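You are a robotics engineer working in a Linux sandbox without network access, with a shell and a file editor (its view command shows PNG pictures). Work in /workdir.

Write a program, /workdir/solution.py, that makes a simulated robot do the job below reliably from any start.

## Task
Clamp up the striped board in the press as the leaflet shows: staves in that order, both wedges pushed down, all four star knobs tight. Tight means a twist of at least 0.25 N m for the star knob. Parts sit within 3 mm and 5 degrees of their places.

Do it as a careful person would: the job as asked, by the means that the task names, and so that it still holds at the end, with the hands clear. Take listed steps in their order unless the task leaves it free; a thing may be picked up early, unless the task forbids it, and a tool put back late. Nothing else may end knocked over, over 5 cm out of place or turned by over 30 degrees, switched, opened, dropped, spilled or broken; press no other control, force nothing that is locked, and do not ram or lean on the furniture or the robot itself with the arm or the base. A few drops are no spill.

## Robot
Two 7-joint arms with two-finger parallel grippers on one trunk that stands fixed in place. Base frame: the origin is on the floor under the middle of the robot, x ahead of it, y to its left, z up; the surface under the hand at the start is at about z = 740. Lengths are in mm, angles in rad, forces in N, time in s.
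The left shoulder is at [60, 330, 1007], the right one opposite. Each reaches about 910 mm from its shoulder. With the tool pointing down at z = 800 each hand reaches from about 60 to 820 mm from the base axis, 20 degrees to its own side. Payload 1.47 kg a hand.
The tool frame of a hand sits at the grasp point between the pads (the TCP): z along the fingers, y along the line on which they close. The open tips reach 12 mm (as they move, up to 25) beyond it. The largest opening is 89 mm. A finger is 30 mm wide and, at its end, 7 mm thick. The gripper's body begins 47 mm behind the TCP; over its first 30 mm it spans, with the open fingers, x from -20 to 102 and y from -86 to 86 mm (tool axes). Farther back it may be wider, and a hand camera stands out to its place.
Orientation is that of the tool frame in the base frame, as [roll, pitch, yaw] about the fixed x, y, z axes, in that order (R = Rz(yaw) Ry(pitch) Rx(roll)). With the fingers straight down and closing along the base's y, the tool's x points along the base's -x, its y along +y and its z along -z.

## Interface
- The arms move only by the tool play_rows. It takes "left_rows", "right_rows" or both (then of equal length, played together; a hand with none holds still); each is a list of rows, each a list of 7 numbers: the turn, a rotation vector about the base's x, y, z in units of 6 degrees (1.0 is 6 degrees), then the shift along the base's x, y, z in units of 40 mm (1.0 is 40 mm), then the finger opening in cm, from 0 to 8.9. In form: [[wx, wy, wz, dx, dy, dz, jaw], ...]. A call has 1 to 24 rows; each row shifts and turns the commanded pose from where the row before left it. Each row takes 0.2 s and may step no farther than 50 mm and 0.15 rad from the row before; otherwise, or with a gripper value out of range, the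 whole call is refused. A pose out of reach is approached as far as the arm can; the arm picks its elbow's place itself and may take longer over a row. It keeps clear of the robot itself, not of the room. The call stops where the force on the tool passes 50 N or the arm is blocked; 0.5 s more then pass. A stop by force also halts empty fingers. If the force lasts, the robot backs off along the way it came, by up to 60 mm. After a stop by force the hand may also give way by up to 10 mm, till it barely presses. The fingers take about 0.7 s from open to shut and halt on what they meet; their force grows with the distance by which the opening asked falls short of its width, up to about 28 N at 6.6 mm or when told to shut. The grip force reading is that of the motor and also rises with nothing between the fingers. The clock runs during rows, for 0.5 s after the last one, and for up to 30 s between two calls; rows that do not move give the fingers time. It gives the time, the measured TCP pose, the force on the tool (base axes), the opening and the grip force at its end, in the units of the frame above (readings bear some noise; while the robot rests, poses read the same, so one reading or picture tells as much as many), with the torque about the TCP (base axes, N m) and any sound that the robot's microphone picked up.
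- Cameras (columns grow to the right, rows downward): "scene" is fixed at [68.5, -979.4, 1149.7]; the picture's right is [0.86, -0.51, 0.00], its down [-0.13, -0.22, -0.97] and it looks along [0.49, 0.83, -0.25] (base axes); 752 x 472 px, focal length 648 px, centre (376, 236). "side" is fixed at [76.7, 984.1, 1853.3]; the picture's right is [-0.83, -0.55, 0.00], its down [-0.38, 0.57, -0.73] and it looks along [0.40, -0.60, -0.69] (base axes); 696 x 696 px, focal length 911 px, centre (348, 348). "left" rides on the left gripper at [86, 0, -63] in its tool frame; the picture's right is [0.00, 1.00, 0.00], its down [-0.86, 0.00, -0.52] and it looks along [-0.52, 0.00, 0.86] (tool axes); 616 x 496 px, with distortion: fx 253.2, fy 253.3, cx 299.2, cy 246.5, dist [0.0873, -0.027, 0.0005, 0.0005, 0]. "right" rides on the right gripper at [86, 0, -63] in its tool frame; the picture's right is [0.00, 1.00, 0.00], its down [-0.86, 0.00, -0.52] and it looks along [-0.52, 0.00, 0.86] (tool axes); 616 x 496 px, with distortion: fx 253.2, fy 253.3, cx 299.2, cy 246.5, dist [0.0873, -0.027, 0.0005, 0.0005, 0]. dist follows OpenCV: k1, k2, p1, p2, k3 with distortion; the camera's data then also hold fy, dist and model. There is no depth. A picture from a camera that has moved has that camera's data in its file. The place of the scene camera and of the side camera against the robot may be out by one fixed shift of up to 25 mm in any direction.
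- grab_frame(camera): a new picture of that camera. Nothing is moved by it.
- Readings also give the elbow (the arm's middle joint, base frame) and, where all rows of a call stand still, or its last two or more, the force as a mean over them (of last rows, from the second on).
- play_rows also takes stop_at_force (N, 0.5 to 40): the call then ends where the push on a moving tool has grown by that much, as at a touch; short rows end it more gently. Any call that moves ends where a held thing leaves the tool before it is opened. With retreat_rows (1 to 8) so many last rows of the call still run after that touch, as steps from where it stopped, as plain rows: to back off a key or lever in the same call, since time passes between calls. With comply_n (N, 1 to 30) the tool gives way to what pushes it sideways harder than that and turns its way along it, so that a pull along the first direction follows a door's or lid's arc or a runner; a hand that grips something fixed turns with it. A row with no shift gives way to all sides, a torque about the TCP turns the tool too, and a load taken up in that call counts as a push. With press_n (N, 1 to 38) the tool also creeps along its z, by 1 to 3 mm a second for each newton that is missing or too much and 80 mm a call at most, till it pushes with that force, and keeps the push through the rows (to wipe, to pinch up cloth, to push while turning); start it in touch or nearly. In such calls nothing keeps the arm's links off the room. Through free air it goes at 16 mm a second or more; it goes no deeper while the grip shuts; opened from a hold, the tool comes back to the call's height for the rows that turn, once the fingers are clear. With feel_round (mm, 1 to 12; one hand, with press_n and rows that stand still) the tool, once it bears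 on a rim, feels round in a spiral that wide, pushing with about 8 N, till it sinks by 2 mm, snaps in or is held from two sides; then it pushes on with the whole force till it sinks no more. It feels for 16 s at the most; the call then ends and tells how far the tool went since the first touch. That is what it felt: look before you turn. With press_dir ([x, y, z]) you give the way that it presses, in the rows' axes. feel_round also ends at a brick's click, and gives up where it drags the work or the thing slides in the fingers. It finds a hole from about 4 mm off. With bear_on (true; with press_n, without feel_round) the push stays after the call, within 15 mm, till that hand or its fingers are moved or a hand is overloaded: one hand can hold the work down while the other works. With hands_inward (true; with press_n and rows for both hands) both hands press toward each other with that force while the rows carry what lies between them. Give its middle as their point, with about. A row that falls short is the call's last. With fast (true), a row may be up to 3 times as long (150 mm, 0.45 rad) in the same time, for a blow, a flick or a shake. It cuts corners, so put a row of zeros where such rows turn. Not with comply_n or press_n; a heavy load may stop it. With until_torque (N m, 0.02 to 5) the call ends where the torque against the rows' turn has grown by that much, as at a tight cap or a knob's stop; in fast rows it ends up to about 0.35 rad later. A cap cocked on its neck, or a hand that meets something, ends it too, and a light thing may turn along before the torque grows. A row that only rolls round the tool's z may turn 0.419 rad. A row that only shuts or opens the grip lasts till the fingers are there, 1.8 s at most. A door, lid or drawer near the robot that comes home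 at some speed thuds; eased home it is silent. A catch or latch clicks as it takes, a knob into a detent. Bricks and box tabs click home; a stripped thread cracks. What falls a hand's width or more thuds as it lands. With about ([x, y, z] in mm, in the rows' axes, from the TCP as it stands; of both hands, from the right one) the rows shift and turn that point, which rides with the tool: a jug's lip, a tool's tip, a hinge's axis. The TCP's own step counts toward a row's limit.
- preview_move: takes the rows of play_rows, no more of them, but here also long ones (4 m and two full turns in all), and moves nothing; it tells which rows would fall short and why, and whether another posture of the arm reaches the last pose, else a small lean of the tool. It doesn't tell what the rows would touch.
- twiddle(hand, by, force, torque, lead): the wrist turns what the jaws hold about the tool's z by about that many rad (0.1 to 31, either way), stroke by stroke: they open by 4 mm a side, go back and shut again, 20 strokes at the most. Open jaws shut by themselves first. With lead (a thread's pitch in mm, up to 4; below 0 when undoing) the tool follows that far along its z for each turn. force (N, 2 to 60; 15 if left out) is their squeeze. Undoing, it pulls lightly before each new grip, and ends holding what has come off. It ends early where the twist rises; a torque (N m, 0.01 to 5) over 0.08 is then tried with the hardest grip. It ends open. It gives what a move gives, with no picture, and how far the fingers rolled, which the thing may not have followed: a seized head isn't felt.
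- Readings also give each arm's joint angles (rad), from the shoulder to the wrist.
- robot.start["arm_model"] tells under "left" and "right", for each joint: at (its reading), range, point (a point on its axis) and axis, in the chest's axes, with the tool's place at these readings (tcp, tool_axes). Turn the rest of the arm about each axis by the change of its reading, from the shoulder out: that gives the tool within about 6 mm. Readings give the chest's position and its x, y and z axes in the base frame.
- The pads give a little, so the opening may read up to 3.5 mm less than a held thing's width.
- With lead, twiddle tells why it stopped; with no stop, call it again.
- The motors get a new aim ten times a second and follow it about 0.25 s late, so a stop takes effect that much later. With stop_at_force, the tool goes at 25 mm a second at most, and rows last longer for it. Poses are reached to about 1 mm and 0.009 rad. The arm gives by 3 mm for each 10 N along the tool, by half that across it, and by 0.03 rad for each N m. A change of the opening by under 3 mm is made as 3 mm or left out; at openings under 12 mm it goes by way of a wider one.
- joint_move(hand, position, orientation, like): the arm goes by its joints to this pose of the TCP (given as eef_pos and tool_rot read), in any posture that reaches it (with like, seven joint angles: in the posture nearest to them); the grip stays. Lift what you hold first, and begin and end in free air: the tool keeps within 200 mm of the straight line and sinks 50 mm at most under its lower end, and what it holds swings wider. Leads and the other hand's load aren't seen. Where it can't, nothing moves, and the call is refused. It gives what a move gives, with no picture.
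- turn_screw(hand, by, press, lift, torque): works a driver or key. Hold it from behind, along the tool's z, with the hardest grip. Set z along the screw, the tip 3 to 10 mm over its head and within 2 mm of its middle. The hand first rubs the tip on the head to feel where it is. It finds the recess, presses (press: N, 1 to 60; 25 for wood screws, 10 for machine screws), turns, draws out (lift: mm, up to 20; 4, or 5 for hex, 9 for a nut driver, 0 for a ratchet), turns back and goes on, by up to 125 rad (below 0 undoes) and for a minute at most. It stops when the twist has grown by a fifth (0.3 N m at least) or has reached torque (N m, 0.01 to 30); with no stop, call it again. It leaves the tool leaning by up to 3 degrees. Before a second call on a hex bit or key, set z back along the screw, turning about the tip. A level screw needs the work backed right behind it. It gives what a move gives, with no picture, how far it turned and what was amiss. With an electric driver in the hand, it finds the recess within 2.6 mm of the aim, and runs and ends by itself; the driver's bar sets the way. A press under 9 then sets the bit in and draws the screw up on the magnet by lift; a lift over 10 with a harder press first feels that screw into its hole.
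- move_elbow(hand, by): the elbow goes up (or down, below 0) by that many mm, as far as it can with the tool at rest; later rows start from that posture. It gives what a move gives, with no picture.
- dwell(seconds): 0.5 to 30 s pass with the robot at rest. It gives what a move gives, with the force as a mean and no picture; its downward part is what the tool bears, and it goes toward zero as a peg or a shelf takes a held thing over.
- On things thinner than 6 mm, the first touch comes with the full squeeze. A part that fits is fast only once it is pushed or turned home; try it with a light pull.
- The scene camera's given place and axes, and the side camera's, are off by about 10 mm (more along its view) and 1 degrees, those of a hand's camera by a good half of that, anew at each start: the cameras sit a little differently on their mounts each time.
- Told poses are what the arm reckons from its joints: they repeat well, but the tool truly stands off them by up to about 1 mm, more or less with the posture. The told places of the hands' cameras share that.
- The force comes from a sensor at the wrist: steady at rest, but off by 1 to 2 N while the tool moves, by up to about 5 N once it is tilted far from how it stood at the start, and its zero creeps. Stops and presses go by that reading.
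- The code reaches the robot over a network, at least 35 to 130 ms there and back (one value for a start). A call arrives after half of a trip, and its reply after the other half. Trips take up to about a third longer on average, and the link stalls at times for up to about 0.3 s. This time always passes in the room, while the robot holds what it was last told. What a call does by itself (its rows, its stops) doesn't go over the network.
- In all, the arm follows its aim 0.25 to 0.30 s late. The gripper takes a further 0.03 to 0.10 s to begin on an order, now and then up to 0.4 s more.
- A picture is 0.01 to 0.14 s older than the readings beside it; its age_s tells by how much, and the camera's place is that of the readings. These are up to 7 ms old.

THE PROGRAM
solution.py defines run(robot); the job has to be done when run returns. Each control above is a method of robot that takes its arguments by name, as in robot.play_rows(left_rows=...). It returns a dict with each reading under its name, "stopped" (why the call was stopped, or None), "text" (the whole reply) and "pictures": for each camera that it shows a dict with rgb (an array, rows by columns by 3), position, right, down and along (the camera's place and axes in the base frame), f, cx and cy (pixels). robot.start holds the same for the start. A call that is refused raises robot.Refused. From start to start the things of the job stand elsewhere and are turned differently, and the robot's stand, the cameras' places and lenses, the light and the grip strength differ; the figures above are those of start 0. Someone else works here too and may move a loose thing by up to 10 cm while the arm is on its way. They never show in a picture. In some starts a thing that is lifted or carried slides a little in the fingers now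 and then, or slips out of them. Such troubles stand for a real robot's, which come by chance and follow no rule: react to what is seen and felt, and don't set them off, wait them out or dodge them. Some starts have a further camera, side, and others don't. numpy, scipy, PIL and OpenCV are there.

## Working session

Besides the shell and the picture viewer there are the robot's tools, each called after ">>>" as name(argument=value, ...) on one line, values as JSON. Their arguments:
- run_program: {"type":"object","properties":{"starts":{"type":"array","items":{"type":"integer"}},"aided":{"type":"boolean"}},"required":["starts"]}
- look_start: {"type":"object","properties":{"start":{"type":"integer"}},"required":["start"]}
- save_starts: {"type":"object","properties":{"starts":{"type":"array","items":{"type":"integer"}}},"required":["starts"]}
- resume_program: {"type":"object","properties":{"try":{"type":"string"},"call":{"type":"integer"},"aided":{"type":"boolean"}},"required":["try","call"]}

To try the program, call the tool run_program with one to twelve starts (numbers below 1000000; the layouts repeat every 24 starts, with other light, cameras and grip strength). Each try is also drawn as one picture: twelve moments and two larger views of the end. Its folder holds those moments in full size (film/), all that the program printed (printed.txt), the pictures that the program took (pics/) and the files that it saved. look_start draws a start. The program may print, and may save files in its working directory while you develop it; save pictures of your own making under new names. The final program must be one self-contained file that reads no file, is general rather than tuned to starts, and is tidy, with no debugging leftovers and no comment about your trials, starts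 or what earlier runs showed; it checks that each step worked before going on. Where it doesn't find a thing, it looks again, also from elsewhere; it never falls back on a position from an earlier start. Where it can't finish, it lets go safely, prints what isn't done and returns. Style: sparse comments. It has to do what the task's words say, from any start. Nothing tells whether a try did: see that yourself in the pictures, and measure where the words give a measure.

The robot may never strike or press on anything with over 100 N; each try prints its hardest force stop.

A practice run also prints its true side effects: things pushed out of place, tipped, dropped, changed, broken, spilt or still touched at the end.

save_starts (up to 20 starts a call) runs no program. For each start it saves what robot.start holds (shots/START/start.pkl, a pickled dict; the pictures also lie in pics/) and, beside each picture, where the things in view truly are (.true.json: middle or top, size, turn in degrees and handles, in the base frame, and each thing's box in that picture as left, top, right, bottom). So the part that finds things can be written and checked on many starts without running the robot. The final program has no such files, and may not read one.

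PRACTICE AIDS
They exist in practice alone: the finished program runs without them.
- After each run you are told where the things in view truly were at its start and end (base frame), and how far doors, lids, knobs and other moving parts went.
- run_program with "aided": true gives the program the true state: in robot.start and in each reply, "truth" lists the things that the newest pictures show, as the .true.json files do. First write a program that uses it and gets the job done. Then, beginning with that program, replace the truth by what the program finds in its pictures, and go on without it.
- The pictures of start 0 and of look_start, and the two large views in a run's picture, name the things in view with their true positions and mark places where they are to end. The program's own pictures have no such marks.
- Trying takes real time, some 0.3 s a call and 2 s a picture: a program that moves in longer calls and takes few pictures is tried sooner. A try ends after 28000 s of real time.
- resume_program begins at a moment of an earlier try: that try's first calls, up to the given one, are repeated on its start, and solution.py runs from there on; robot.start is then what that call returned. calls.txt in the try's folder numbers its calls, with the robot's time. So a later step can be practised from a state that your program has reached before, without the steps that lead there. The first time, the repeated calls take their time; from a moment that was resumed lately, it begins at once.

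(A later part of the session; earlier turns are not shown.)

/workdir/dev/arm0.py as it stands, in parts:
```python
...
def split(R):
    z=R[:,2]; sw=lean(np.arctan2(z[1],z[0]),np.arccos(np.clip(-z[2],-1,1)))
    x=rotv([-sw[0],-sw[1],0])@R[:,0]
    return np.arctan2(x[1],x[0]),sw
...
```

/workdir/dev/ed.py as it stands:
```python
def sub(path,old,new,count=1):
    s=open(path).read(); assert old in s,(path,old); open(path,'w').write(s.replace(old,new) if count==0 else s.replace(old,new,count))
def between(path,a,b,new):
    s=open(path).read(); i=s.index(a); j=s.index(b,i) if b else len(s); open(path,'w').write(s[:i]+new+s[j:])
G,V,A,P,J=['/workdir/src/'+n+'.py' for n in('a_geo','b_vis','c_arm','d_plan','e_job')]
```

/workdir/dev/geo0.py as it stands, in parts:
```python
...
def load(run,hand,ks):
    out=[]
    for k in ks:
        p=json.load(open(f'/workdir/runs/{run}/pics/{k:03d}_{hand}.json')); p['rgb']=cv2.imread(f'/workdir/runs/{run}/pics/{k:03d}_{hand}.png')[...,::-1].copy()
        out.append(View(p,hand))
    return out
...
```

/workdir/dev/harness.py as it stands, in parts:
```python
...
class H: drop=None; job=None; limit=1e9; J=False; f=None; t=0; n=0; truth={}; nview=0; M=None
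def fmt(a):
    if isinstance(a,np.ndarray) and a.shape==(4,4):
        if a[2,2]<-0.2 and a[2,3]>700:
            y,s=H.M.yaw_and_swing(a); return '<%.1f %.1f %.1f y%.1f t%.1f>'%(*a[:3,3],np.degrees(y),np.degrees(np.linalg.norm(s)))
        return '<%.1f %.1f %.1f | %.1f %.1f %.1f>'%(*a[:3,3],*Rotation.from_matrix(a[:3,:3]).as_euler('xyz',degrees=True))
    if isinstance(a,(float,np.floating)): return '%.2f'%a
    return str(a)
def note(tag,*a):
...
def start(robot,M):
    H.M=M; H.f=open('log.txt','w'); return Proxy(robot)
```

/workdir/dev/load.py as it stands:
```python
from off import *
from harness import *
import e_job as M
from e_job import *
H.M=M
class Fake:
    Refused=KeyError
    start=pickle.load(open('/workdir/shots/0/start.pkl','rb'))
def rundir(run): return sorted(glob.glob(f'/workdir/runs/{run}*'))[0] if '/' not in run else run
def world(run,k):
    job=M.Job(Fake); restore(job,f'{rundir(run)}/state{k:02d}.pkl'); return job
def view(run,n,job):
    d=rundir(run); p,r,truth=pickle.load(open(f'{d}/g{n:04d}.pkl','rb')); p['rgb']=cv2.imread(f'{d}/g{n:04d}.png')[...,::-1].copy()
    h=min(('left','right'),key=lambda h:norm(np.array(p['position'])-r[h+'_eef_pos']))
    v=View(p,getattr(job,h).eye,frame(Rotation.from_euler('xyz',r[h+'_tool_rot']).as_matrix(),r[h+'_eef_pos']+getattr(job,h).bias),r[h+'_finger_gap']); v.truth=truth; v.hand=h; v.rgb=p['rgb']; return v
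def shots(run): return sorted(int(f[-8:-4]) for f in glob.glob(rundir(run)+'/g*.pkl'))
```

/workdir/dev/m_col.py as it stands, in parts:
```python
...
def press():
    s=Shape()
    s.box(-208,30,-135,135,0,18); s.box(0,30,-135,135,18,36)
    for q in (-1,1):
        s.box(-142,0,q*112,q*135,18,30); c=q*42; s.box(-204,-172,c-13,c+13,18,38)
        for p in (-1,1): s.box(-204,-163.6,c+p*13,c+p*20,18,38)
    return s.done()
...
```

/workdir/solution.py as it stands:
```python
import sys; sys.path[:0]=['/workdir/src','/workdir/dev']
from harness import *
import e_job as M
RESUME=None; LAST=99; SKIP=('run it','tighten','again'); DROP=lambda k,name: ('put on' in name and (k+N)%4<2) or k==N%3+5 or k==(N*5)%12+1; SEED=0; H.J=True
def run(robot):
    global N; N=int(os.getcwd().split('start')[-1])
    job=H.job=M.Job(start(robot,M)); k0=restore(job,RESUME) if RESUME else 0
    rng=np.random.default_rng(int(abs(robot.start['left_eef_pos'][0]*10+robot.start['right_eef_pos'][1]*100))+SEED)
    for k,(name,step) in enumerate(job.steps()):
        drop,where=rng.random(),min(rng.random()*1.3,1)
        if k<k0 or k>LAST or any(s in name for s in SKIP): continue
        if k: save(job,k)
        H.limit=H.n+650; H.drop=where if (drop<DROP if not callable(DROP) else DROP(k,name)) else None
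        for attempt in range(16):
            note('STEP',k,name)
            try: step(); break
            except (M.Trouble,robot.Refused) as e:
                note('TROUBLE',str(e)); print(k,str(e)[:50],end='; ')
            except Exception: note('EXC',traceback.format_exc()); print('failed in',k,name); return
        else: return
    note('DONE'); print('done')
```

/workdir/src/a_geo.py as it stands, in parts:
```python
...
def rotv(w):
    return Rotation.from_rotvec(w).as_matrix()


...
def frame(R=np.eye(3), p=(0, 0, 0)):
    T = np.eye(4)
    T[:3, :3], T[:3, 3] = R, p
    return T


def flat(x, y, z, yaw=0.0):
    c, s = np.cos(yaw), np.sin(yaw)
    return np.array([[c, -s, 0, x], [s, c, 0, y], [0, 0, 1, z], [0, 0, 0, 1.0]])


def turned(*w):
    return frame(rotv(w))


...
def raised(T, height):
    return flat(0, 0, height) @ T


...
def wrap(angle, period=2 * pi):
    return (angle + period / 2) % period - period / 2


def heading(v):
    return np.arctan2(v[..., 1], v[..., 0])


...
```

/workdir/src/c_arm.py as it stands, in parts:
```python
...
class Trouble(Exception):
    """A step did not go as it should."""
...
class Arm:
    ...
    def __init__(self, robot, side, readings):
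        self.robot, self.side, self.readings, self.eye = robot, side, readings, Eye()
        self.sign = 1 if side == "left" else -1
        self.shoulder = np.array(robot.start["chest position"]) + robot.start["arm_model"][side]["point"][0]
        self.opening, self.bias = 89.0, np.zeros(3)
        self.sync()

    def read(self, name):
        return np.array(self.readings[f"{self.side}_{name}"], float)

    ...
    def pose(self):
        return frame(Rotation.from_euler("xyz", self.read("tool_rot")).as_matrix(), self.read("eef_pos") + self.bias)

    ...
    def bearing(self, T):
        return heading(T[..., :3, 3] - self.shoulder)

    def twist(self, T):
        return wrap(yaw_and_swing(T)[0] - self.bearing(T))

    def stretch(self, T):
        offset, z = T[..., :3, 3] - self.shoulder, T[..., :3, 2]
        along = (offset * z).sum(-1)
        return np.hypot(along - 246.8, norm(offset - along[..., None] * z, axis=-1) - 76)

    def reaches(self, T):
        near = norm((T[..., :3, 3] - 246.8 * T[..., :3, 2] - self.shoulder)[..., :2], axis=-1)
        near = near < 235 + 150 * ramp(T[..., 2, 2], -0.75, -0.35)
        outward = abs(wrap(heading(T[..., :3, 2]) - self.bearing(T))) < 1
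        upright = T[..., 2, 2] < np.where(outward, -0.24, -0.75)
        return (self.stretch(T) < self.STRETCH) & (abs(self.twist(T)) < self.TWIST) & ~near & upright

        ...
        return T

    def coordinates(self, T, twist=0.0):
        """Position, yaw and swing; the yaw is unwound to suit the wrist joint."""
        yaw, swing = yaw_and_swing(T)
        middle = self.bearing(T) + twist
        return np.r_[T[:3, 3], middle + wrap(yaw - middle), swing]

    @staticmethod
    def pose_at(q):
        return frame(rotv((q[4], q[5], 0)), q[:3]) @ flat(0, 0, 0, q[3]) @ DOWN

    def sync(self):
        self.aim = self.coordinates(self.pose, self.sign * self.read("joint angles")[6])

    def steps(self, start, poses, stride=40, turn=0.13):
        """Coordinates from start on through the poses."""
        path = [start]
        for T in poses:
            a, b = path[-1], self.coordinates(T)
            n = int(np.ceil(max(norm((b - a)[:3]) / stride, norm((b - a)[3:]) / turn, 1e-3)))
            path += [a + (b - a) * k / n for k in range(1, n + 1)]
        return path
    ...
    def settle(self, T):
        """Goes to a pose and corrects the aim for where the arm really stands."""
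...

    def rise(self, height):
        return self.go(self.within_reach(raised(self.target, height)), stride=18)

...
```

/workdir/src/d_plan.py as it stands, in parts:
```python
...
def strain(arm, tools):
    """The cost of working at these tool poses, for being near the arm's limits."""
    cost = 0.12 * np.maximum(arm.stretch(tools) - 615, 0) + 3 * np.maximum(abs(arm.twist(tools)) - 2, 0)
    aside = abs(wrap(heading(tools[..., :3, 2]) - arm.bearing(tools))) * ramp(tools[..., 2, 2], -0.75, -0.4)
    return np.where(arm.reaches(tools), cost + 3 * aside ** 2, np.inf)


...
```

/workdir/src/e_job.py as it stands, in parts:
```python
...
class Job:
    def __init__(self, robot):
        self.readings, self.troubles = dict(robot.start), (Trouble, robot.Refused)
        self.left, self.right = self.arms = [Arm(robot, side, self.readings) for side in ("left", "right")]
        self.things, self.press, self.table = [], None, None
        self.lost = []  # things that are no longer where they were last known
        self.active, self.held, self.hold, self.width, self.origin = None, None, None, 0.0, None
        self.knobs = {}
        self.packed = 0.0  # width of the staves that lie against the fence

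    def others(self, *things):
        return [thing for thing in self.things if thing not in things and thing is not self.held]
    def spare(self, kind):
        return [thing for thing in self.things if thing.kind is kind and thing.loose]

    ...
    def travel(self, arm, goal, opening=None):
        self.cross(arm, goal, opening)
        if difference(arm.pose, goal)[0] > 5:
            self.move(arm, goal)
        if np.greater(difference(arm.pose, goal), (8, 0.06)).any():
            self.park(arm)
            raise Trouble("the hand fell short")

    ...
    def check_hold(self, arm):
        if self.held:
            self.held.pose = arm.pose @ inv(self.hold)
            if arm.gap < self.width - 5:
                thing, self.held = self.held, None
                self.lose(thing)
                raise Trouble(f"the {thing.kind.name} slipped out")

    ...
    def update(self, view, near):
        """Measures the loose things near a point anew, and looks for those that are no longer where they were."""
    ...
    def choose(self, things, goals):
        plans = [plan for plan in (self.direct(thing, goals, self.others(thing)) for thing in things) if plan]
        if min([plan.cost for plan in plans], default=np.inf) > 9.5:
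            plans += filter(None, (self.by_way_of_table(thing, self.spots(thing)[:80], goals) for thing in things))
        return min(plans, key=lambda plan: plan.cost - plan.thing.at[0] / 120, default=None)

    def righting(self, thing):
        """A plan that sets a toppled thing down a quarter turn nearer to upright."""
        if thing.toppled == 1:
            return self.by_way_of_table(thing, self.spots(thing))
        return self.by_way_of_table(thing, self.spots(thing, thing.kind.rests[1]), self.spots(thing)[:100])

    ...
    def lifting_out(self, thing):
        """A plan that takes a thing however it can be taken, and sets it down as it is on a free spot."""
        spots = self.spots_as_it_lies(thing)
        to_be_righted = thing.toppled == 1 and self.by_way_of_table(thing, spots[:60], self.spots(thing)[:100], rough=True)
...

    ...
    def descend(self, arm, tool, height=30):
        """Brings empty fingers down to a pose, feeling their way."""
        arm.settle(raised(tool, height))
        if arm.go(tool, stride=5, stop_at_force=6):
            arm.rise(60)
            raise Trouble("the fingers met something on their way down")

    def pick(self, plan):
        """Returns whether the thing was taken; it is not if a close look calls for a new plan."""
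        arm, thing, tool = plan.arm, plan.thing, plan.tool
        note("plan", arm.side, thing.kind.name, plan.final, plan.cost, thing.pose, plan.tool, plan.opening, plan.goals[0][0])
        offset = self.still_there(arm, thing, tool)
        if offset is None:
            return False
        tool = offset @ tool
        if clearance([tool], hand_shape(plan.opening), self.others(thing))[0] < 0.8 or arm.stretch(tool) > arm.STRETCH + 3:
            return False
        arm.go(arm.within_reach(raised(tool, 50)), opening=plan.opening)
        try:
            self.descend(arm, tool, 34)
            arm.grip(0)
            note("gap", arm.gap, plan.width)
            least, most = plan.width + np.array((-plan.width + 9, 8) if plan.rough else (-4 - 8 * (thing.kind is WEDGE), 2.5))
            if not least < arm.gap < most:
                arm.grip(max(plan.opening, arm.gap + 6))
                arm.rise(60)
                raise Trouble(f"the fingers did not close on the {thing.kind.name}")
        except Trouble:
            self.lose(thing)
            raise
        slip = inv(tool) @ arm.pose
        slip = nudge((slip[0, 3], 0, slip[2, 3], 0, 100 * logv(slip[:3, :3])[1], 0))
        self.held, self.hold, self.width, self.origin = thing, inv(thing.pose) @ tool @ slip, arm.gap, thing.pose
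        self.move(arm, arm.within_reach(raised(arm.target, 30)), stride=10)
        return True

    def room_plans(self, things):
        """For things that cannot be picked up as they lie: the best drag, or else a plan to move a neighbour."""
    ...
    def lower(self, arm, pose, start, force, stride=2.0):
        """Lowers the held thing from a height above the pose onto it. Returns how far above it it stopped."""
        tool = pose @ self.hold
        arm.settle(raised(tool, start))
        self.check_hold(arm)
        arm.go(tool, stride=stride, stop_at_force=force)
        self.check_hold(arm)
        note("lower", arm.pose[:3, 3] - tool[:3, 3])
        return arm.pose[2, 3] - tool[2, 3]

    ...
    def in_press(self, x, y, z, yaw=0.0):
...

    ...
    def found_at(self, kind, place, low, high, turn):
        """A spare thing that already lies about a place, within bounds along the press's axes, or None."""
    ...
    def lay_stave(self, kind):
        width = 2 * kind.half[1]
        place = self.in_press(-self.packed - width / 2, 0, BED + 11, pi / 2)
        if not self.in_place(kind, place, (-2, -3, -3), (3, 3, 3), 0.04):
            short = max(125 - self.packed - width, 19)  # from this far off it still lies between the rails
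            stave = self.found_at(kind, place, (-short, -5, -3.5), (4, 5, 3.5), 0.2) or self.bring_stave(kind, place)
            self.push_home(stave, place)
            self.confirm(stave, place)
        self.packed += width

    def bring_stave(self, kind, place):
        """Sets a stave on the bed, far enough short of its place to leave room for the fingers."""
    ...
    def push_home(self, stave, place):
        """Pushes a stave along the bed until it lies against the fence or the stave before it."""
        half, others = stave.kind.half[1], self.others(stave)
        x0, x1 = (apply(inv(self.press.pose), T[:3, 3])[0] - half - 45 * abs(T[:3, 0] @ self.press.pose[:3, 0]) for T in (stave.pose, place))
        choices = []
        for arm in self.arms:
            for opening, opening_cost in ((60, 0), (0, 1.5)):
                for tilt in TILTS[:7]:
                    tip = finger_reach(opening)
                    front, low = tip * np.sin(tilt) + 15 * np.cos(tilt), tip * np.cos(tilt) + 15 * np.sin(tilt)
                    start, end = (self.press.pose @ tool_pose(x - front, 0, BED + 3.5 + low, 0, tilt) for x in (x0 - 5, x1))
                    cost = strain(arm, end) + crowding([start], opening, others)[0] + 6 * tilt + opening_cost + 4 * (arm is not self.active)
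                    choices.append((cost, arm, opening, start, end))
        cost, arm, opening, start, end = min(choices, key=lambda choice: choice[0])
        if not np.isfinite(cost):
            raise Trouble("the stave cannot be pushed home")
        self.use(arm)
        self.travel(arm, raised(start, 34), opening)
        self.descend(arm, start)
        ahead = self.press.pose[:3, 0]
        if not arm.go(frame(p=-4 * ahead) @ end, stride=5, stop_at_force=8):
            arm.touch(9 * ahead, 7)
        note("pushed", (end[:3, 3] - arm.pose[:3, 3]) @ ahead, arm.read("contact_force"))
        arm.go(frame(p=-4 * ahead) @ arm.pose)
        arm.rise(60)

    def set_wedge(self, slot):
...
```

```bash
cd /workdir; cat > dev/e36.py <<'E'
from ed import *
sub(A,'''        self.opening, self.bias = 89.0, np.zeros(3)
''','''        self.opening, self.bias = 89.0, np.zeros(3)
        self.mishaps = []  # tool poses at which something went wrong
''')
sub(A,'''    def reaches(self, T):
''','''    @staticmethod
    def scrapes(T, last_joint=0.0):
        """Whether the wrist's housing, which stands out to one side, would touch the table."""
        return T[..., 2, 3] - 246.8 * T[..., 2, 2] - 76 * np.cos(last_joint) * T[..., 2, 0] < TABLE + 64

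    def reaches(self, T):
''')
sub(A,'''        outward = abs(wrap(heading(T[..., :3, 2]) - self.bearing(T))) < 1
        upright = T[..., 2, 2] < np.where(outward, -0.24, -0.75)
''','''        aside = abs(wrap(heading(T[..., :3, 2]) - self.bearing(T)))
        upright = (T[..., 2, 2] < np.where(aside < 1, -0.24, -0.75)) & ~((aside < 0.55) & self.scrapes(T))
''')
sub(A,'''    def rise(self, height):
''','''    def mishap(self, T, words):
        self.mishaps.append(T)
        return Trouble(words)

    def approach(self, T, height):
        """Settles at a height above a pose to which it can come down."""
        self.settle(raised(T, height))
        if self.scrapes(T, self.read("joint angles")[6]):
            raise self.mishap(T, "the wrist would touch the table")

    def rise(self, height):
''')
sub(P,'''    """The cost of working at these tool poses, for being near the arm's limits."""
    cost = 0.12 * np.maximum(arm.stretch(tools) - 615, 0) + 3 * np.maximum(abs(arm.twist(tools)) - 2, 0)
''','''    """The cost of working at these tool poses, for being near the arm's limits or near a mishap."""
    cost = 0.12 * np.maximum(arm.stretch(tools) - 615, 0) + 3 * np.maximum(abs(arm.twist(tools)) - 2, 0)
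    for T in arm.mishaps:
        alike = (tools[..., :3, :3] * T[:3, :3]).sum((-1, -2)) > 2.85
        cost = cost + 2.5 * alike * (norm(tools[..., :2, 3] - T[:2, 3], axis=-1) < 45)
''')
sub(J,'''            raise Trouble("the hand fell short")''','''            raise arm.mishap(goal, "the hand fell short")''')
sub(J,'''        arm.settle(raised(tool, height))
        if arm.go(tool, stride=5, stop_at_force=6):
            arm.rise(60)
            raise Trouble("the fingers met something on their way down")
''','''        arm.approach(tool, height)
        if arm.go(tool, stride=5, stop_at_force=6):
            arm.rise(60)
            raise arm.mishap(tool, "the fingers met something on their way down")
''')
sub(J,'''raise Trouble(f"the fingers did not close on the {thing.kind.name}")''','''raise arm.mishap(tool, f"the fingers did not close on the {thing.kind.name}")''')
sub(J,'''        arm.settle(raised(tool, start))
        self.check_hold(arm)
''','''        arm.approach(tool, start)
        self.check_hold(arm)
''')
sub(J,'''        self.packed = 0.0  # width of the staves that lie against the fence
''','''        self.packed = 0.0  # width of the staves that lie against the fence
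        self.jammed = False  # whether the last push left a stave short of its place
''')
sub(J,'''            stave = self.found_at(kind, place, (-short, -5, -3.5), (4, 5, 3.5), 0.2) or self.bring_stave(kind, place)
            self.push_home(stave, place)
''','''            stave = not self.jammed and self.found_at(kind, place, (-short, -5, -3.5), (4, 5, 3.5), 0.2)
            self.jammed = False
            stave = stave or self.bring_stave(kind, place)
            self.jammed = self.push_home(stave, place) > 3
''')
sub(J,'''        """Pushes a stave along the bed until it lies against the fence or the stave before it."""''','''        """Pushes a stave against the fence or the stave before it. Returns how far short of its place it stopped."""''')
sub(J,'''        note("pushed", (end[:3, 3] - arm.pose[:3, 3]) @ ahead, arm.read("contact_force"))
        arm.go(frame(p=-4 * ahead) @ arm.pose)
        arm.rise(60)
''','''        short = (end - arm.pose)[:3, 3] @ ahead
        note("pushed", short, arm.read("contact_force"))
        arm.go(frame(p=-4 * ahead) @ arm.pose)
        arm.rise(60)
        return short
''')
E
cd dev; python e36.py; python - <<'E'
from load import *
job=M.Job(Fake); err=[]
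# check the wrist-centre formula against the arm model
for f in sorted(glob.glob('/workdir/runs/05*/g*.pkl'))[::7]:
    p,r,t=pickle.load(open(f,'rb'))
    h=min(('left','right'),key=lambda h:norm(np.array(p['position'])-r[h+'_eef_pos']))
    arm=getattr(job,h); job.readings.update(r); q=arm.read('joint angles'); m=Fake.start['arm_model'][h]
    X=np.array(m['point'][5])
    for P_,a,d in reversed(list(zip(np.array(m['point']),np.array(m['axis']),q-m['at']))[:5]): X=rotv(d*a)@(X-P_)+P_
    T=arm.pose; err.append(X[2]+1007-(T[2,3]-246.8*T[2,2]-76*np.cos(q[6])*T[2,0]))
print(np.percentile(err,[0,5,50,95,100]))
# plans for the two failing cases
job=world('050_start372',20)
for t in job.spare(KNOB): t.pose=flat(733,-206,751.9,rad(23))@turned(pi,0,0)
t=job.spare(KNOB)[0]; job.active=job.right
for k in range(4):
    pl=job.righting(t) or job.lifting_out(t); print(pl.arm.side,pl.cost,fmt(pl.tool),pl.rough); pl.arm.mishaps.append(pl.tool)
job=world('050_start366',7); t=job.spare(STAVES['walnut'])[0]; t.pose=flat(586.4,51.6,770.1,rad(-86.2)); job.active=job.left
place=job.in_press(-job.packed-9,0,BED+11,pi/2)
goals=[(frame(p=-g*job.press.pose[:3,0])@place,g/40) for g in (11,13)]
pl=job.choose([t],goals) or job.lifting_out(t); print(pl and (pl.arm.side,pl.cost,fmt(pl.tool),pl.rough,pl.final,pl.opening))
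if not pl: print(job.room_plans([t]))
E
```

```text
[-0.9 -0.7 -0.1  0.5  1.1]
right 8.943672642808108 <731.7 -216.9 769.4 y-97.0 t20.0> False
right 10.106906014029592 <726.4 -214.8 769.4 y-127.0 t20.0> False
right 11.443672642808108 <731.7 -216.9 769.4 y-97.0 t20.0> False
right 11.444442316491365 <737.3 -216.1 769.4 y-67.0 t20.0> False
None
((np.float64(4.000000000000001), <c_arm.Arm object at 0x7fce27c529e0>, <a_geo.Thing object at 0x7fce279bf650>, array([[  0. ,  -1. ,   0. , 586.4],
       [ -1. ,  -0. ,   0. ,  51.6],
       [  0. ,   0. ,  -1. , 805.6],
       [  0. ,   0. ,   0. ,   1. ]]), 0, array([ -9.3, 139.7,   0. ])), None)
```

```bash
cd /workdir; cat > dev/e37.py <<'E'
from ed import *
sub(J,'''        self.jammed = False  # whether the last push left a stave short of its place
''','')
sub(J,'''            stave = not self.jammed and self.found_at(kind, place, (-short, -5, -3.5), (4, 5, 3.5), 0.2)
            self.jammed = False
            stave = stave or self.bring_stave(kind, place)
            self.jammed = self.push_home(stave, place) > 3
''','''            stave = self.found_at(kind, place, (-short, -7, -3.5), (4, 7, 3.5), 0.2) or self.bring_stave(kind, place)
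            self.push_home(stave, place)
''')
sub(J,'''        """Pushes a stave against the fence or the stave before it. Returns how far short of its place it stopped."""''','''        """Pushes a stave along the bed until it lies against the fence or the stave before it."""''')
sub(J,'''        ahead = self.press.pose[:3, 0]
        if not arm.go(frame(p=-4 * ahead) @ end''','''        ahead, across, _ = self.press.pose[:3, :3].T
        if not arm.go(frame(p=-4 * ahead) @ end''')
sub(J,'''        short = (end - arm.pose)[:3, 3] @ ahead
        note("pushed", short, arm.read("contact_force"))
        arm.go(frame(p=-4 * ahead) @ arm.pose)
        arm.rise(60)
        return short
''','''        note("pushed", (end - arm.pose)[:3, 3] @ ahead, arm.read("contact_force"))
        for sides in ((6, 0), (-6, 0)):
            if (end - arm.pose)[:3, 3] @ ahead > 3:  # caught on a rail's end: rub it sideways until it slips in
                arm.go(*[frame(p=side * across) @ arm.target for side in sides], stride=0.8, press_n=7, press_dir=ahead.tolist())
                arm.sync()
                note("rubbed", (end - arm.pose)[:3, 3] @ ahead, arm.read("contact_force"))
        arm.go(frame(p=-4 * ahead) @ arm.pose)
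        arm.rise(60)
''')
E
cd dev; python e37.py; cat > res_jam.py <<'E'
import sys; sys.path[:0]=['/workdir/src','/workdir/dev']
from replay import *
H.J=False; H.f=None
def run(robot):
    old=world('050_start366',7)
    p=start(robot,M); p.start={**Fake.start,**robot.start}
    job=H.job=M.Job(p); job.things,job.press,job.table,job.packed=old.things,old.press,old.table,old.packed
    for a,b in zip(job.arms,old.arms): a.eye,a.bias=b.eye,b.bias; a.sync()
    job.active=job.left; job.spare(STAVES['walnut'])[0].pose=flat(586.4,51.6,770.1,rad(-86.2))
    try: job.lay_stave(STAVES['walnut'])
    except M.Trouble as e: print(e)
    print(''.join(l[:170]+'\n' for l in open('log.txt').read().split('\n')[-14:]))
E
cp res_jam.py ../solution.py
```

```text
(no output)
```

>>> resume_program(try="050_start366", call=279)

```text
start 366: the program ran to its end; ended at 481 s after 11 calls; force stops 0; side effects: none; picture: runs/051_start366/film.png
truly, at the start (base frame, mm): walnut stave middle [720.0, 389.0, 751.0], turned -75.0 degrees; ash stave middle [809.0, 313.0, 751.0], turned -95.0 degrees; padauk stave middle [534.0, 381.0, 751.0], turned -100.0 degrees; walnut stave middle [658.0, 350.0, 751.0], turned -90.0 degrees; padauk stave middle [374.0, 154.0, 751.0], turned -150.0 degrees; ash stave middle [612.0, 367.0, 751.0], turned -91.0 degrees; walnut stave middle [446.0, -200.0, 751.0], turned 158.0 degrees; yellow wedge middle [841.0, -238.0, 765.0], turned 56.0 degrees; blue clamping bar middle [690.0, -168.0, 751.0], turned -105.0 degrees; yellow wedge middle [404.0, -331.0, 765.0], turned 16.0 degrees; blue clamping bar middle [357.0, 44.0, 751.0], turned -87.0 degrees; star knob middle [739.0, -328.0, 771.0], turned -83.0 degrees;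 star knob middle [747.0, -397.0, 771.0], turned -83.0 degrees; star knob middle [809.0, -319.0, 771.0], turned -83.0 degrees; star knob middle [817.0, -389.0, 771.0], turned -83.0 degrees; cell cover middle [440.0, -860.0, 751.0], turned -90.0 degrees
truly, at the end (base frame, mm): walnut stave middle [721.0, 49.0, 769.0], turned 90.0 degrees; ash stave middle [617.0, 50.0, 769.0], turned -90.0 degrees; padauk stave middle [674.0, 50.0, 769.0], turned -90.0 degrees; walnut stave middle [657.0, 50.0, 769.0], turned -90.0 degrees; padauk stave middle [640.0, 50.0, 769.0], turned 90.0 degrees; ash stave middle [697.0, 49.0, 769.0], turned -90.0 degrees; walnut stave middle [579.0, 55.0, 769.0], turned 92.0 degrees; yellow wedge middle [841.0, -238.0, 765.0], turned 56.0 degrees; blue clamping bar middle [690.0, -168.0, 751.0], turned -105.0 degrees; yellow wedge middle [404.0, -331.0, 765.0], turned 16.0 degrees; blue clamping bar middle [357.0, 44.0, 751.0], turned -87.0 degrees; star knob middle [739.0, -328.0, 771.0], turned -83.0 degrees; star knob middle [747.0, -397.0, 771.0], turned -83.0 degrees; star knob middle [809.0, -319.0, 771.0], turned -83.0 degrees; star knob middle [817.0, -389.0, 771.0], turned -83.0 degrees; cell cover middle [440.0, -860.0, 751.0], turned -90.0 degrees
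the walnut is not in its place
 222  468.8   . l 3 <562.4 49.6 786.1 y-0.1 t0.7> F [-6.6  0.   3. ] T 0.08 0.04 0.04 g 0.0  {'stop_at_force': 8} 
 223  470.3   . l 10 <562.2 49.3 785.6 y-0.1 t0.6> F [-1.4 -0.2 -0.3] T 0.03 -0.04 0.01 g 0.0  {'stop_at_force': 7} stopped in row 5 (left hand): the force on the tool ch
 223  470.3 pushed 7.15 [-1.4 -0.2 -0.3]
 224  474.2   . l 16 <562.5 52.2 785.7 y-0.0 t0.9> F [-8.4  2.7  1.8] T 0.06 0.00 0.07 g 0.0  {'press_n': 7, 'press_dir': [0.9999972297912836, -0.00235380750248813, 0.0]}
 224  474.2 rubbed 6.86 [-8.4  2.7  1.8]
 225  478.0   . l 16 <562.6 48.1 785.2 y-0.2 t0.9> F [-5.9 -2.4  0.1] T 0.00 0.08 0.00 g 0.0  {'press_n': 7, 'press_dir': [0.9999972297912836, -0.00235380750248813, 0.0]}
 225  478.0 rubbed 6.75 [-5.9 -2.4  0.1]
 226  478.9   . l 1 <562.0 50.0 786.3 y-0.2 t0.4> F [-1.4 -0.9  0.1] T 0.02 0.00 0.00 g 0.0   
 227  480.3   . l 4 <562.8 50.5 845.6 y-0.2 t0.4> F [-0.3 -0.1 -0.4] T 0.06 -0.04 0.02 g 0.0   
 228  481.1   . l 1 <562.6 50.6 846.5 y-0.2 t0.4> F [-0.3  0.   0.2] T 0.02 -0.04 0.01 g 0.0   
 229  481.1   . grab left
 229  481.1 confirm walnut 0.32 0.33 [-0.8  2.5  0. ] 0.02
 229  481.1 view v0229.jpg
```

```bash
cd /workdir; cut -c1-200 runs/051_start366/log.txt | head -12; ls runs/051_start366/film; python - <<'E'
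import cv2,numpy as np
a=cv2.imread('runs/050_start366/g0270.png')[100:330]; b=cv2.imread('runs/051_start366/g0229.png')[100:330]
cv2.imwrite('tmp/a.png',cv2.resize(np.vstack([a,b]),None,fx=2,fy=2,interpolation=cv2.INTER_CUBIC))
E
```

```text
 218    0.0 travel left 910.10 0 <554.3 50.2 820.0 y-0.1 t0.0>
 219  464.9   . l 18 <554.6 51.1 820.2 y0.0 t0.4> F [-0.5 -0.2 -0.1] T 0.05 -0.06 0.01 g 0.0   
 220  465.7   . l 1 <554.2 50.7 816.3 y0.0 t0.4> F [-0.5 -0.1  0.1] T 0.03 -0.07 0.02 g 0.0   
 220  465.7 settle [0.3 0.3 0.3] [ 0.2 -0.6  0.5]
 221  467.6   . l 6 <554.3 50.4 785.6 y0.0 t0.5> F [-0.2 -0.1  0.3] T 0.03 -0.01 0.01 g 0.0  {'stop_at_force': 6} 
 222  468.8   . l 3 <562.4 49.6 786.1 y-0.1 t0.7> F [-6.6  0.   3. ] T 0.08 0.04 0.04 g 0.0  {'stop_at_force': 8} 
 223  470.3   . l 10 <562.2 49.3 785.6 y-0.1 t0.6> F [-1.4 -0.2 -0.3] T 0.03 -0.04 0.01 g 0.0  {'stop_at_force': 7} stopped in row 5 (left hand): the force on the tool changed by as much as was asked;
 223  470.3 pushed 7.15 [-1.4 -0.2 -0.3]
 224  474.2   . l 16 <562.5 52.2 785.7 y-0.0 t0.9> F [-8.4  2.7  1.8] T 0.06 0.00 0.07 g 0.0  {'press_n': 7, 'press_dir': [0.9999972297912836, -0.00235380750248813, 0.0]} 
 224  474.2 rubbed 6.86 [-8.4  2.7  1.8]
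 225  478.0   . l 16 <562.6 48.1 785.2 y-0.2 t0.9> F [-5.9 -2.4  0.1] T 0.00 0.08 0.00 g 0.0  {'press_n': 7, 'press_dir': [0.9999972297912836, -0.00235380750248813, 0.0]} 
 225  478.0 rubbed 6.75 [-5.9 -2.4  0.1]
00_0s.png
01_26s.png
02_48s.png
03_82s.png
04_108s.png
05_139s.png
06_165s.png
07_207s.png
08_257s.png
09_333s.png
10_411s.png
11_481s.png
```

View /workdir/tmp/a.png

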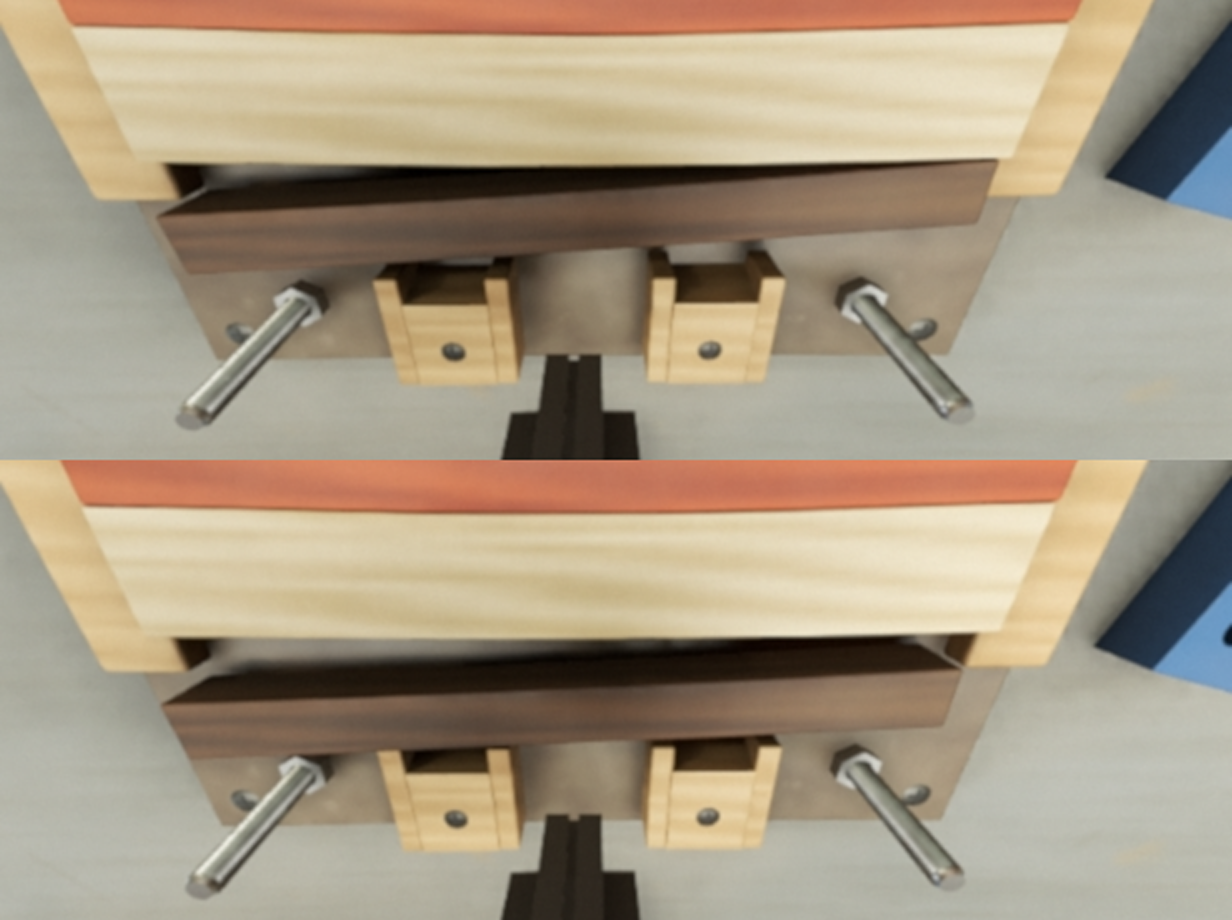

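```bash
cd /workdir; cat > dev/e38.py <<'E'
from ed import *
between(J,'''        for sides in ((6, 0), (-6, 0)):''','''        arm.go(frame(p=-4 * ahead) @ arm.pose)''','''        aside = (stave.at - place[:3, 3]) @ across
        if (end - arm.pose)[:3, 3] @ ahead > 3 and abs(aside) > 1:  # caught on a rail's end: rub it towards the middle
            arm.go(frame(p=-7 * np.sign(aside) * across) @ arm.target, stride=0.6, pause=8, press_n=7, press_dir=ahead.tolist())
            arm.sync()
            note("rubbed", (end - arm.pose)[:3, 3] @ ahead, arm.read("contact_force"))
            arm.go(frame(p=-4 * ahead) @ arm.pose)
''')
E
cd dev; python e38.py; sed -n '/def push_home/,/def set_wedge/p' ../src/e_job.py | tail -18
```

```text
            raise Trouble("the stave cannot be pushed home")
        self.use(arm)
        self.travel(arm, raised(start, 34), opening)
        self.descend(arm, start)
        ahead, across, _ = self.press.pose[:3, :3].T
        if not arm.go(frame(p=-4 * ahead) @ end, stride=5, stop_at_force=8):
            arm.touch(9 * ahead, 7)
        note("pushed", (end - arm.pose)[:3, 3] @ ahead, arm.read("contact_force"))
        aside = (stave.at - place[:3, 3]) @ across
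        if (end - arm.pose)[:3, 3] @ ahead > 3 and abs(aside) > 1:  # caught on a rail's end: rub it towards the middle
            arm.go(frame(p=-7 * np.sign(aside) * across) @ arm.target, stride=0.6, pause=8, press_n=7, press_dir=ahead.tolist())
            arm.sync()
            note("rubbed", (end - arm.pose)[:3, 3] @ ahead, arm.read("contact_force"))
            arm.go(frame(p=-4 * ahead) @ arm.pose)
        arm.go(frame(p=-4 * ahead) @ arm.pose)
        arm.rise(60)

    def set_wedge(self, slot):
```

>>> resume_program(try="050_start366", call=279)

```text
start 366: the program ran to its end; ended at 479 s after 11 calls; force stops 0; side effects: none; picture: runs/052_start366/film.png
truly, at the start (base frame, mm): walnut stave middle [720.0, 389.0, 751.0], turned -75.0 degrees; ash stave middle [809.0, 313.0, 751.0], turned -95.0 degrees; padauk stave middle [534.0, 381.0, 751.0], turned -100.0 degrees; walnut stave middle [658.0, 350.0, 751.0], turned -90.0 degrees; padauk stave middle [374.0, 154.0, 751.0], turned -150.0 degrees; ash stave middle [612.0, 367.0, 751.0], turned -91.0 degrees; walnut stave middle [446.0, -200.0, 751.0], turned 158.0 degrees; yellow wedge middle [841.0, -238.0, 765.0], turned 56.0 degrees; blue clamping bar middle [690.0, -168.0, 751.0], turned -105.0 degrees; yellow wedge middle [404.0, -331.0, 765.0], turned 16.0 degrees; blue clamping bar middle [357.0, 44.0, 751.0], turned -87.0 degrees; star knob middle [739.0, -328.0, 771.0], turned -83.0 degrees; star knob middle [747.0, -397.0, 771.0], turned -83.0 degrees; star knob middle [809.0, -319.0, 771.0], turned -83.0 degrees; star knob middle [817.0, -389.0, 771.0], turned -83.0 degrees; cell cover middle [440.0, -860.0, 751.0], turned -90.0 degrees
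truly, at the end (base frame, mm): walnut stave middle [721.0, 49.0, 769.0], turned 90.0 degrees; ash stave middle [617.0, 49.0, 769.0], turned -90.0 degrees; padauk stave middle [674.0, 50.0, 769.0], turned -90.0 degrees; walnut stave middle [657.0, 50.0, 769.0], turned -90.0 degrees; padauk stave middle [640.0, 50.0, 769.0], turned 90.0 degrees; ash stave middle [697.0, 49.0, 769.0], turned -90.0 degrees; walnut stave middle [589.0, 50.0, 769.0], turned 90.0 degrees; yellow wedge middle [841.0, -238.0, 765.0], turned 56.0 degrees; blue clamping bar middle [690.0, -168.0, 751.0], turned -105.0 degrees; yellow wedge middle [404.0, -331.0, 765.0], turned 16.0 degrees; blue clamping bar middle [357.0, 44.0, 751.0], turned -87.0 degrees; star knob middle [739.0, -328.0, 771.0], turned -83.0 degrees; star knob middle [747.0, -397.0, 771.0], turned -83.0 degrees; star knob middle [809.0, -319.0, 771.0], turned -83.0 degrees; star knob middle [817.0, -389.0, 771.0], turned -83.0 degrees; cell cover middle [440.0, -860.0, 751.0], turned -90.0 degrees
the walnut is not in its place
 221  467.6   . l 6 <554.3 50.4 785.6 y0.0 t0.5> F [-0.2 -0.1  0.3] T 0.03 -0.01 0.01 g 0.0  {'stop_at_force': 6} 
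 222  468.8   . l 3 <562.4 49.6 786.1 y-0.1 t0.7> F [-6.6  0.   3. ] T 0.08 0.04 0.04 g 0.0  {'stop_at_force': 8} 
 223  470.3   . l 10 <562.2 49.3 785.6 y-0.1 t0.6> F [-1.4 -0.2 -0.3] T 0.03 -0.04 0.01 g 0.0  {'stop_at_force': 7} stopped in row 5 (left hand): the force on the tool ch
 223  470.3 pushed 7.15 [-1.4 -0.2 -0.3]
 224  475.0   . l 20 <569.8 43.0 785.0 y-0.2 t0.6> F [-6.5  0.5  1.4] T 0.03 -0.05 0.03 g 0.0  {'press_n': 7, 'press_dir': [0.9999972297912836, -0.00235380750248813, 0.0]
 224  475.0 rubbed -0.46 [-6.5  0.5  1.4]
 225  475.8   . l 1 <569.4 43.0 785.9 y-0.2 t0.2> F [-1.4 -0.2  0.2] T 0.01 -0.07 0.01 g 0.0   
 226  476.6   . l 1 <569.0 43.0 787.0 y-0.2 t0.4> F [-0.8 -0.4 -0.3] T 0.05 -0.05 0.02 g 0.0   
 227  478.1   . l 4 <568.8 43.5 846.9 y-0.2 t0.4> F [-0.3 -0.2  0. ] T 0.06 -0.04 0.01 g 0.0   
 228  478.9   . l 1 <568.9 43.4 847.1 y-0.2 t0.4> F [-0.2  0.   0.3] T 0.03 -0.03 0.01 g 0.0   
 229  478.9   . grab left
 229  478.9 confirm walnut 0.43 0.45 [-0.2  0.2  0.6] 0.01
 229  478.9 view v0229.jpg
```

```bash
cd /workdir; cp tmp/solution_v5.py solution.py; grep -n "def push_home" -A70 src/e_job.py
```

```text
530:    def push_home(self, stave, place):
531-        """Pushes a stave along the bed until it lies against the fence or the stave before it."""
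532-        half, others = stave.kind.half[1], self.others(stave)
533-        x0, x1 = (apply(inv(self.press.pose), T[:3, 3])[0] - half - 45 * abs(T[:3, 0] @ self.press.pose[:3, 0]) for T in (stave.pose, place))
534-        choices = []
535-        for arm in self.arms:
536-            for opening, opening_cost in ((60, 0), (0, 1.5)):
537-                for tilt in TILTS[:7]:
538-                    tip = finger_reach(opening)
539-                    front, low = tip * np.sin(tilt) + 15 * np.cos(tilt), tip * np.cos(tilt) + 15 * np.sin(tilt)
540-                    start, end = (self.press.pose @ tool_pose(x - front, 0, BED + 3.5 + low, 0, tilt) for x in (x0 - 5, x1))
541-                    cost = strain(arm, end) + crowding([start], opening, others)[0] + 6 * tilt + opening_cost + 4 * (arm is not self.active)
542-                    choices.append((cost, arm, opening, start, end))
543-        cost, arm, opening, start, end = min(choices, key=lambda choice: choice[0])
544-        if not np.isfinite(cost):
545-            raise Trouble("the stave cannot be pushed home")
546-        self.use(arm)
547-        self.travel(arm, raised(start, 34), opening)
548-        self.descend(arm, start)
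549-        ahead, across, _ = self.press.pose[:3, :3].T
550-        if not arm.go(frame(p=-4 * ahead) @ end, stride=5, stop_at_force=8):
551-            arm.touch(9 * ahead, 7)
552-        note("pushed", (end - arm.pose)[:3, 3] @ ahead, arm.read("contact_force"))
553-        aside = (stave.at - place[:3, 3]) @ across
554-        if (end - arm.pose)[:3, 3] @ ahead > 3 and abs(aside) > 1:  # caught on a rail's end: rub it towards the middle
555-            arm.go(frame(p=-7 * np.sign(aside) * across) @ arm.target, stride=0.6, pause=8, press_n=7, press_dir=ahead.tolist())
556-            arm.sync()
557-            note("rubbed", (end - arm.pose)[:3, 3] @ ahead, arm.read("contact_force"))
558-            arm.go(frame(p=-4 * ahead) @ arm.pose)
559-        arm.go(frame(p=-4 * ahead) @ arm.pose)
560-        arm.rise(60)
561-
562-    def set_wedge(self, slot):
563-        place = self.in_press(-self.packed - 16, slot, BED + 25)
564-        if self.in_place(WEDGE, place, (-4, -3, -3), (3, 3, 10), 0.1):
565-            return
566-        arm = self.take(WEDGE, [(place, 0)])
567-        wedge, (ahead, across, up) = self.held, self.press.pose[:3, :3].T
568-        pose = self.line_up(arm, [(place, 0)], 36)
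569-        # Between the slots there is room to feel for the last stave with the wedge's foot.
570-        self.move(arm, pose @ flat(-9, -slot, 36) @ self.hold)
571-        if arm.touch(-22 * up, 4, 4) or not arm.touch(20 * ahead, 4):
572-            arm.rise(25)
573-            raise Trouble("the wedge did not find the last stave")
574-        pose = pose @ flat((arm.pose @ inv(self.hold) - pose)[:3, 3] @ ahead, 0, 0)
575-        note("felt", inv(place) @ pose)
576-        self.move(arm, pose @ flat(-3, -slot, 32) @ self.hold, pose @ flat(-2, 0, 30) @ self.hold, stride=15)
577-        for side in (0, 1.2, -1.2, 2.4, -2.4):
578-            if self.lower(arm, pose @ flat(-1.5, side, 12), 15, 4, stride=1.5) < 3.5:
579-                break
580-            arm.rise(6)
581-        else:
582-            raise Trouble("the wedge did not go into its slot")
583-        arm.go(pose @ flat(0, side, -2) @ self.hold, stride=1.5, stop_at_force=8)
584-        note("wedge", arm.pose[:3, 3] - (pose @ self.hold)[:3, 3])
585-        self.release(arm, place, 12, 55)
586-        self.travel(arm, self.aside(arm, wedge, place @ tool_pose(0, 0, 28)), 89)
587-        backwards = place @ flat(5, 0, 1, pi) @ turned(0, 0.2, 0)
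588-        self.confirm(wedge, place, 6, [backwards])
589-
590-    def press_down(self, wedge):
591-        choices = []
592-        for arm in self.arms:
593-            for tilt in TILTS[:5]:
594-                tool = wedge.pose @ fingertip((3 * (tilt == 0), 0, 25), 0, tilt)
595-                choices.append((strain(arm, tool) + 30 * tilt + 2 * (arm is not self.active), arm, tool))
596-        _, arm, tool = min(choices, key=lambda choice: choice[0])
597-        self.use(arm)
598-        self.travel(arm, raised(tool, 25), 0)
599-        arm.settle(raised(tool, 22))
600-        arm.go(raised(tool, -6), stride=2.5, stop_at_force=3)
```

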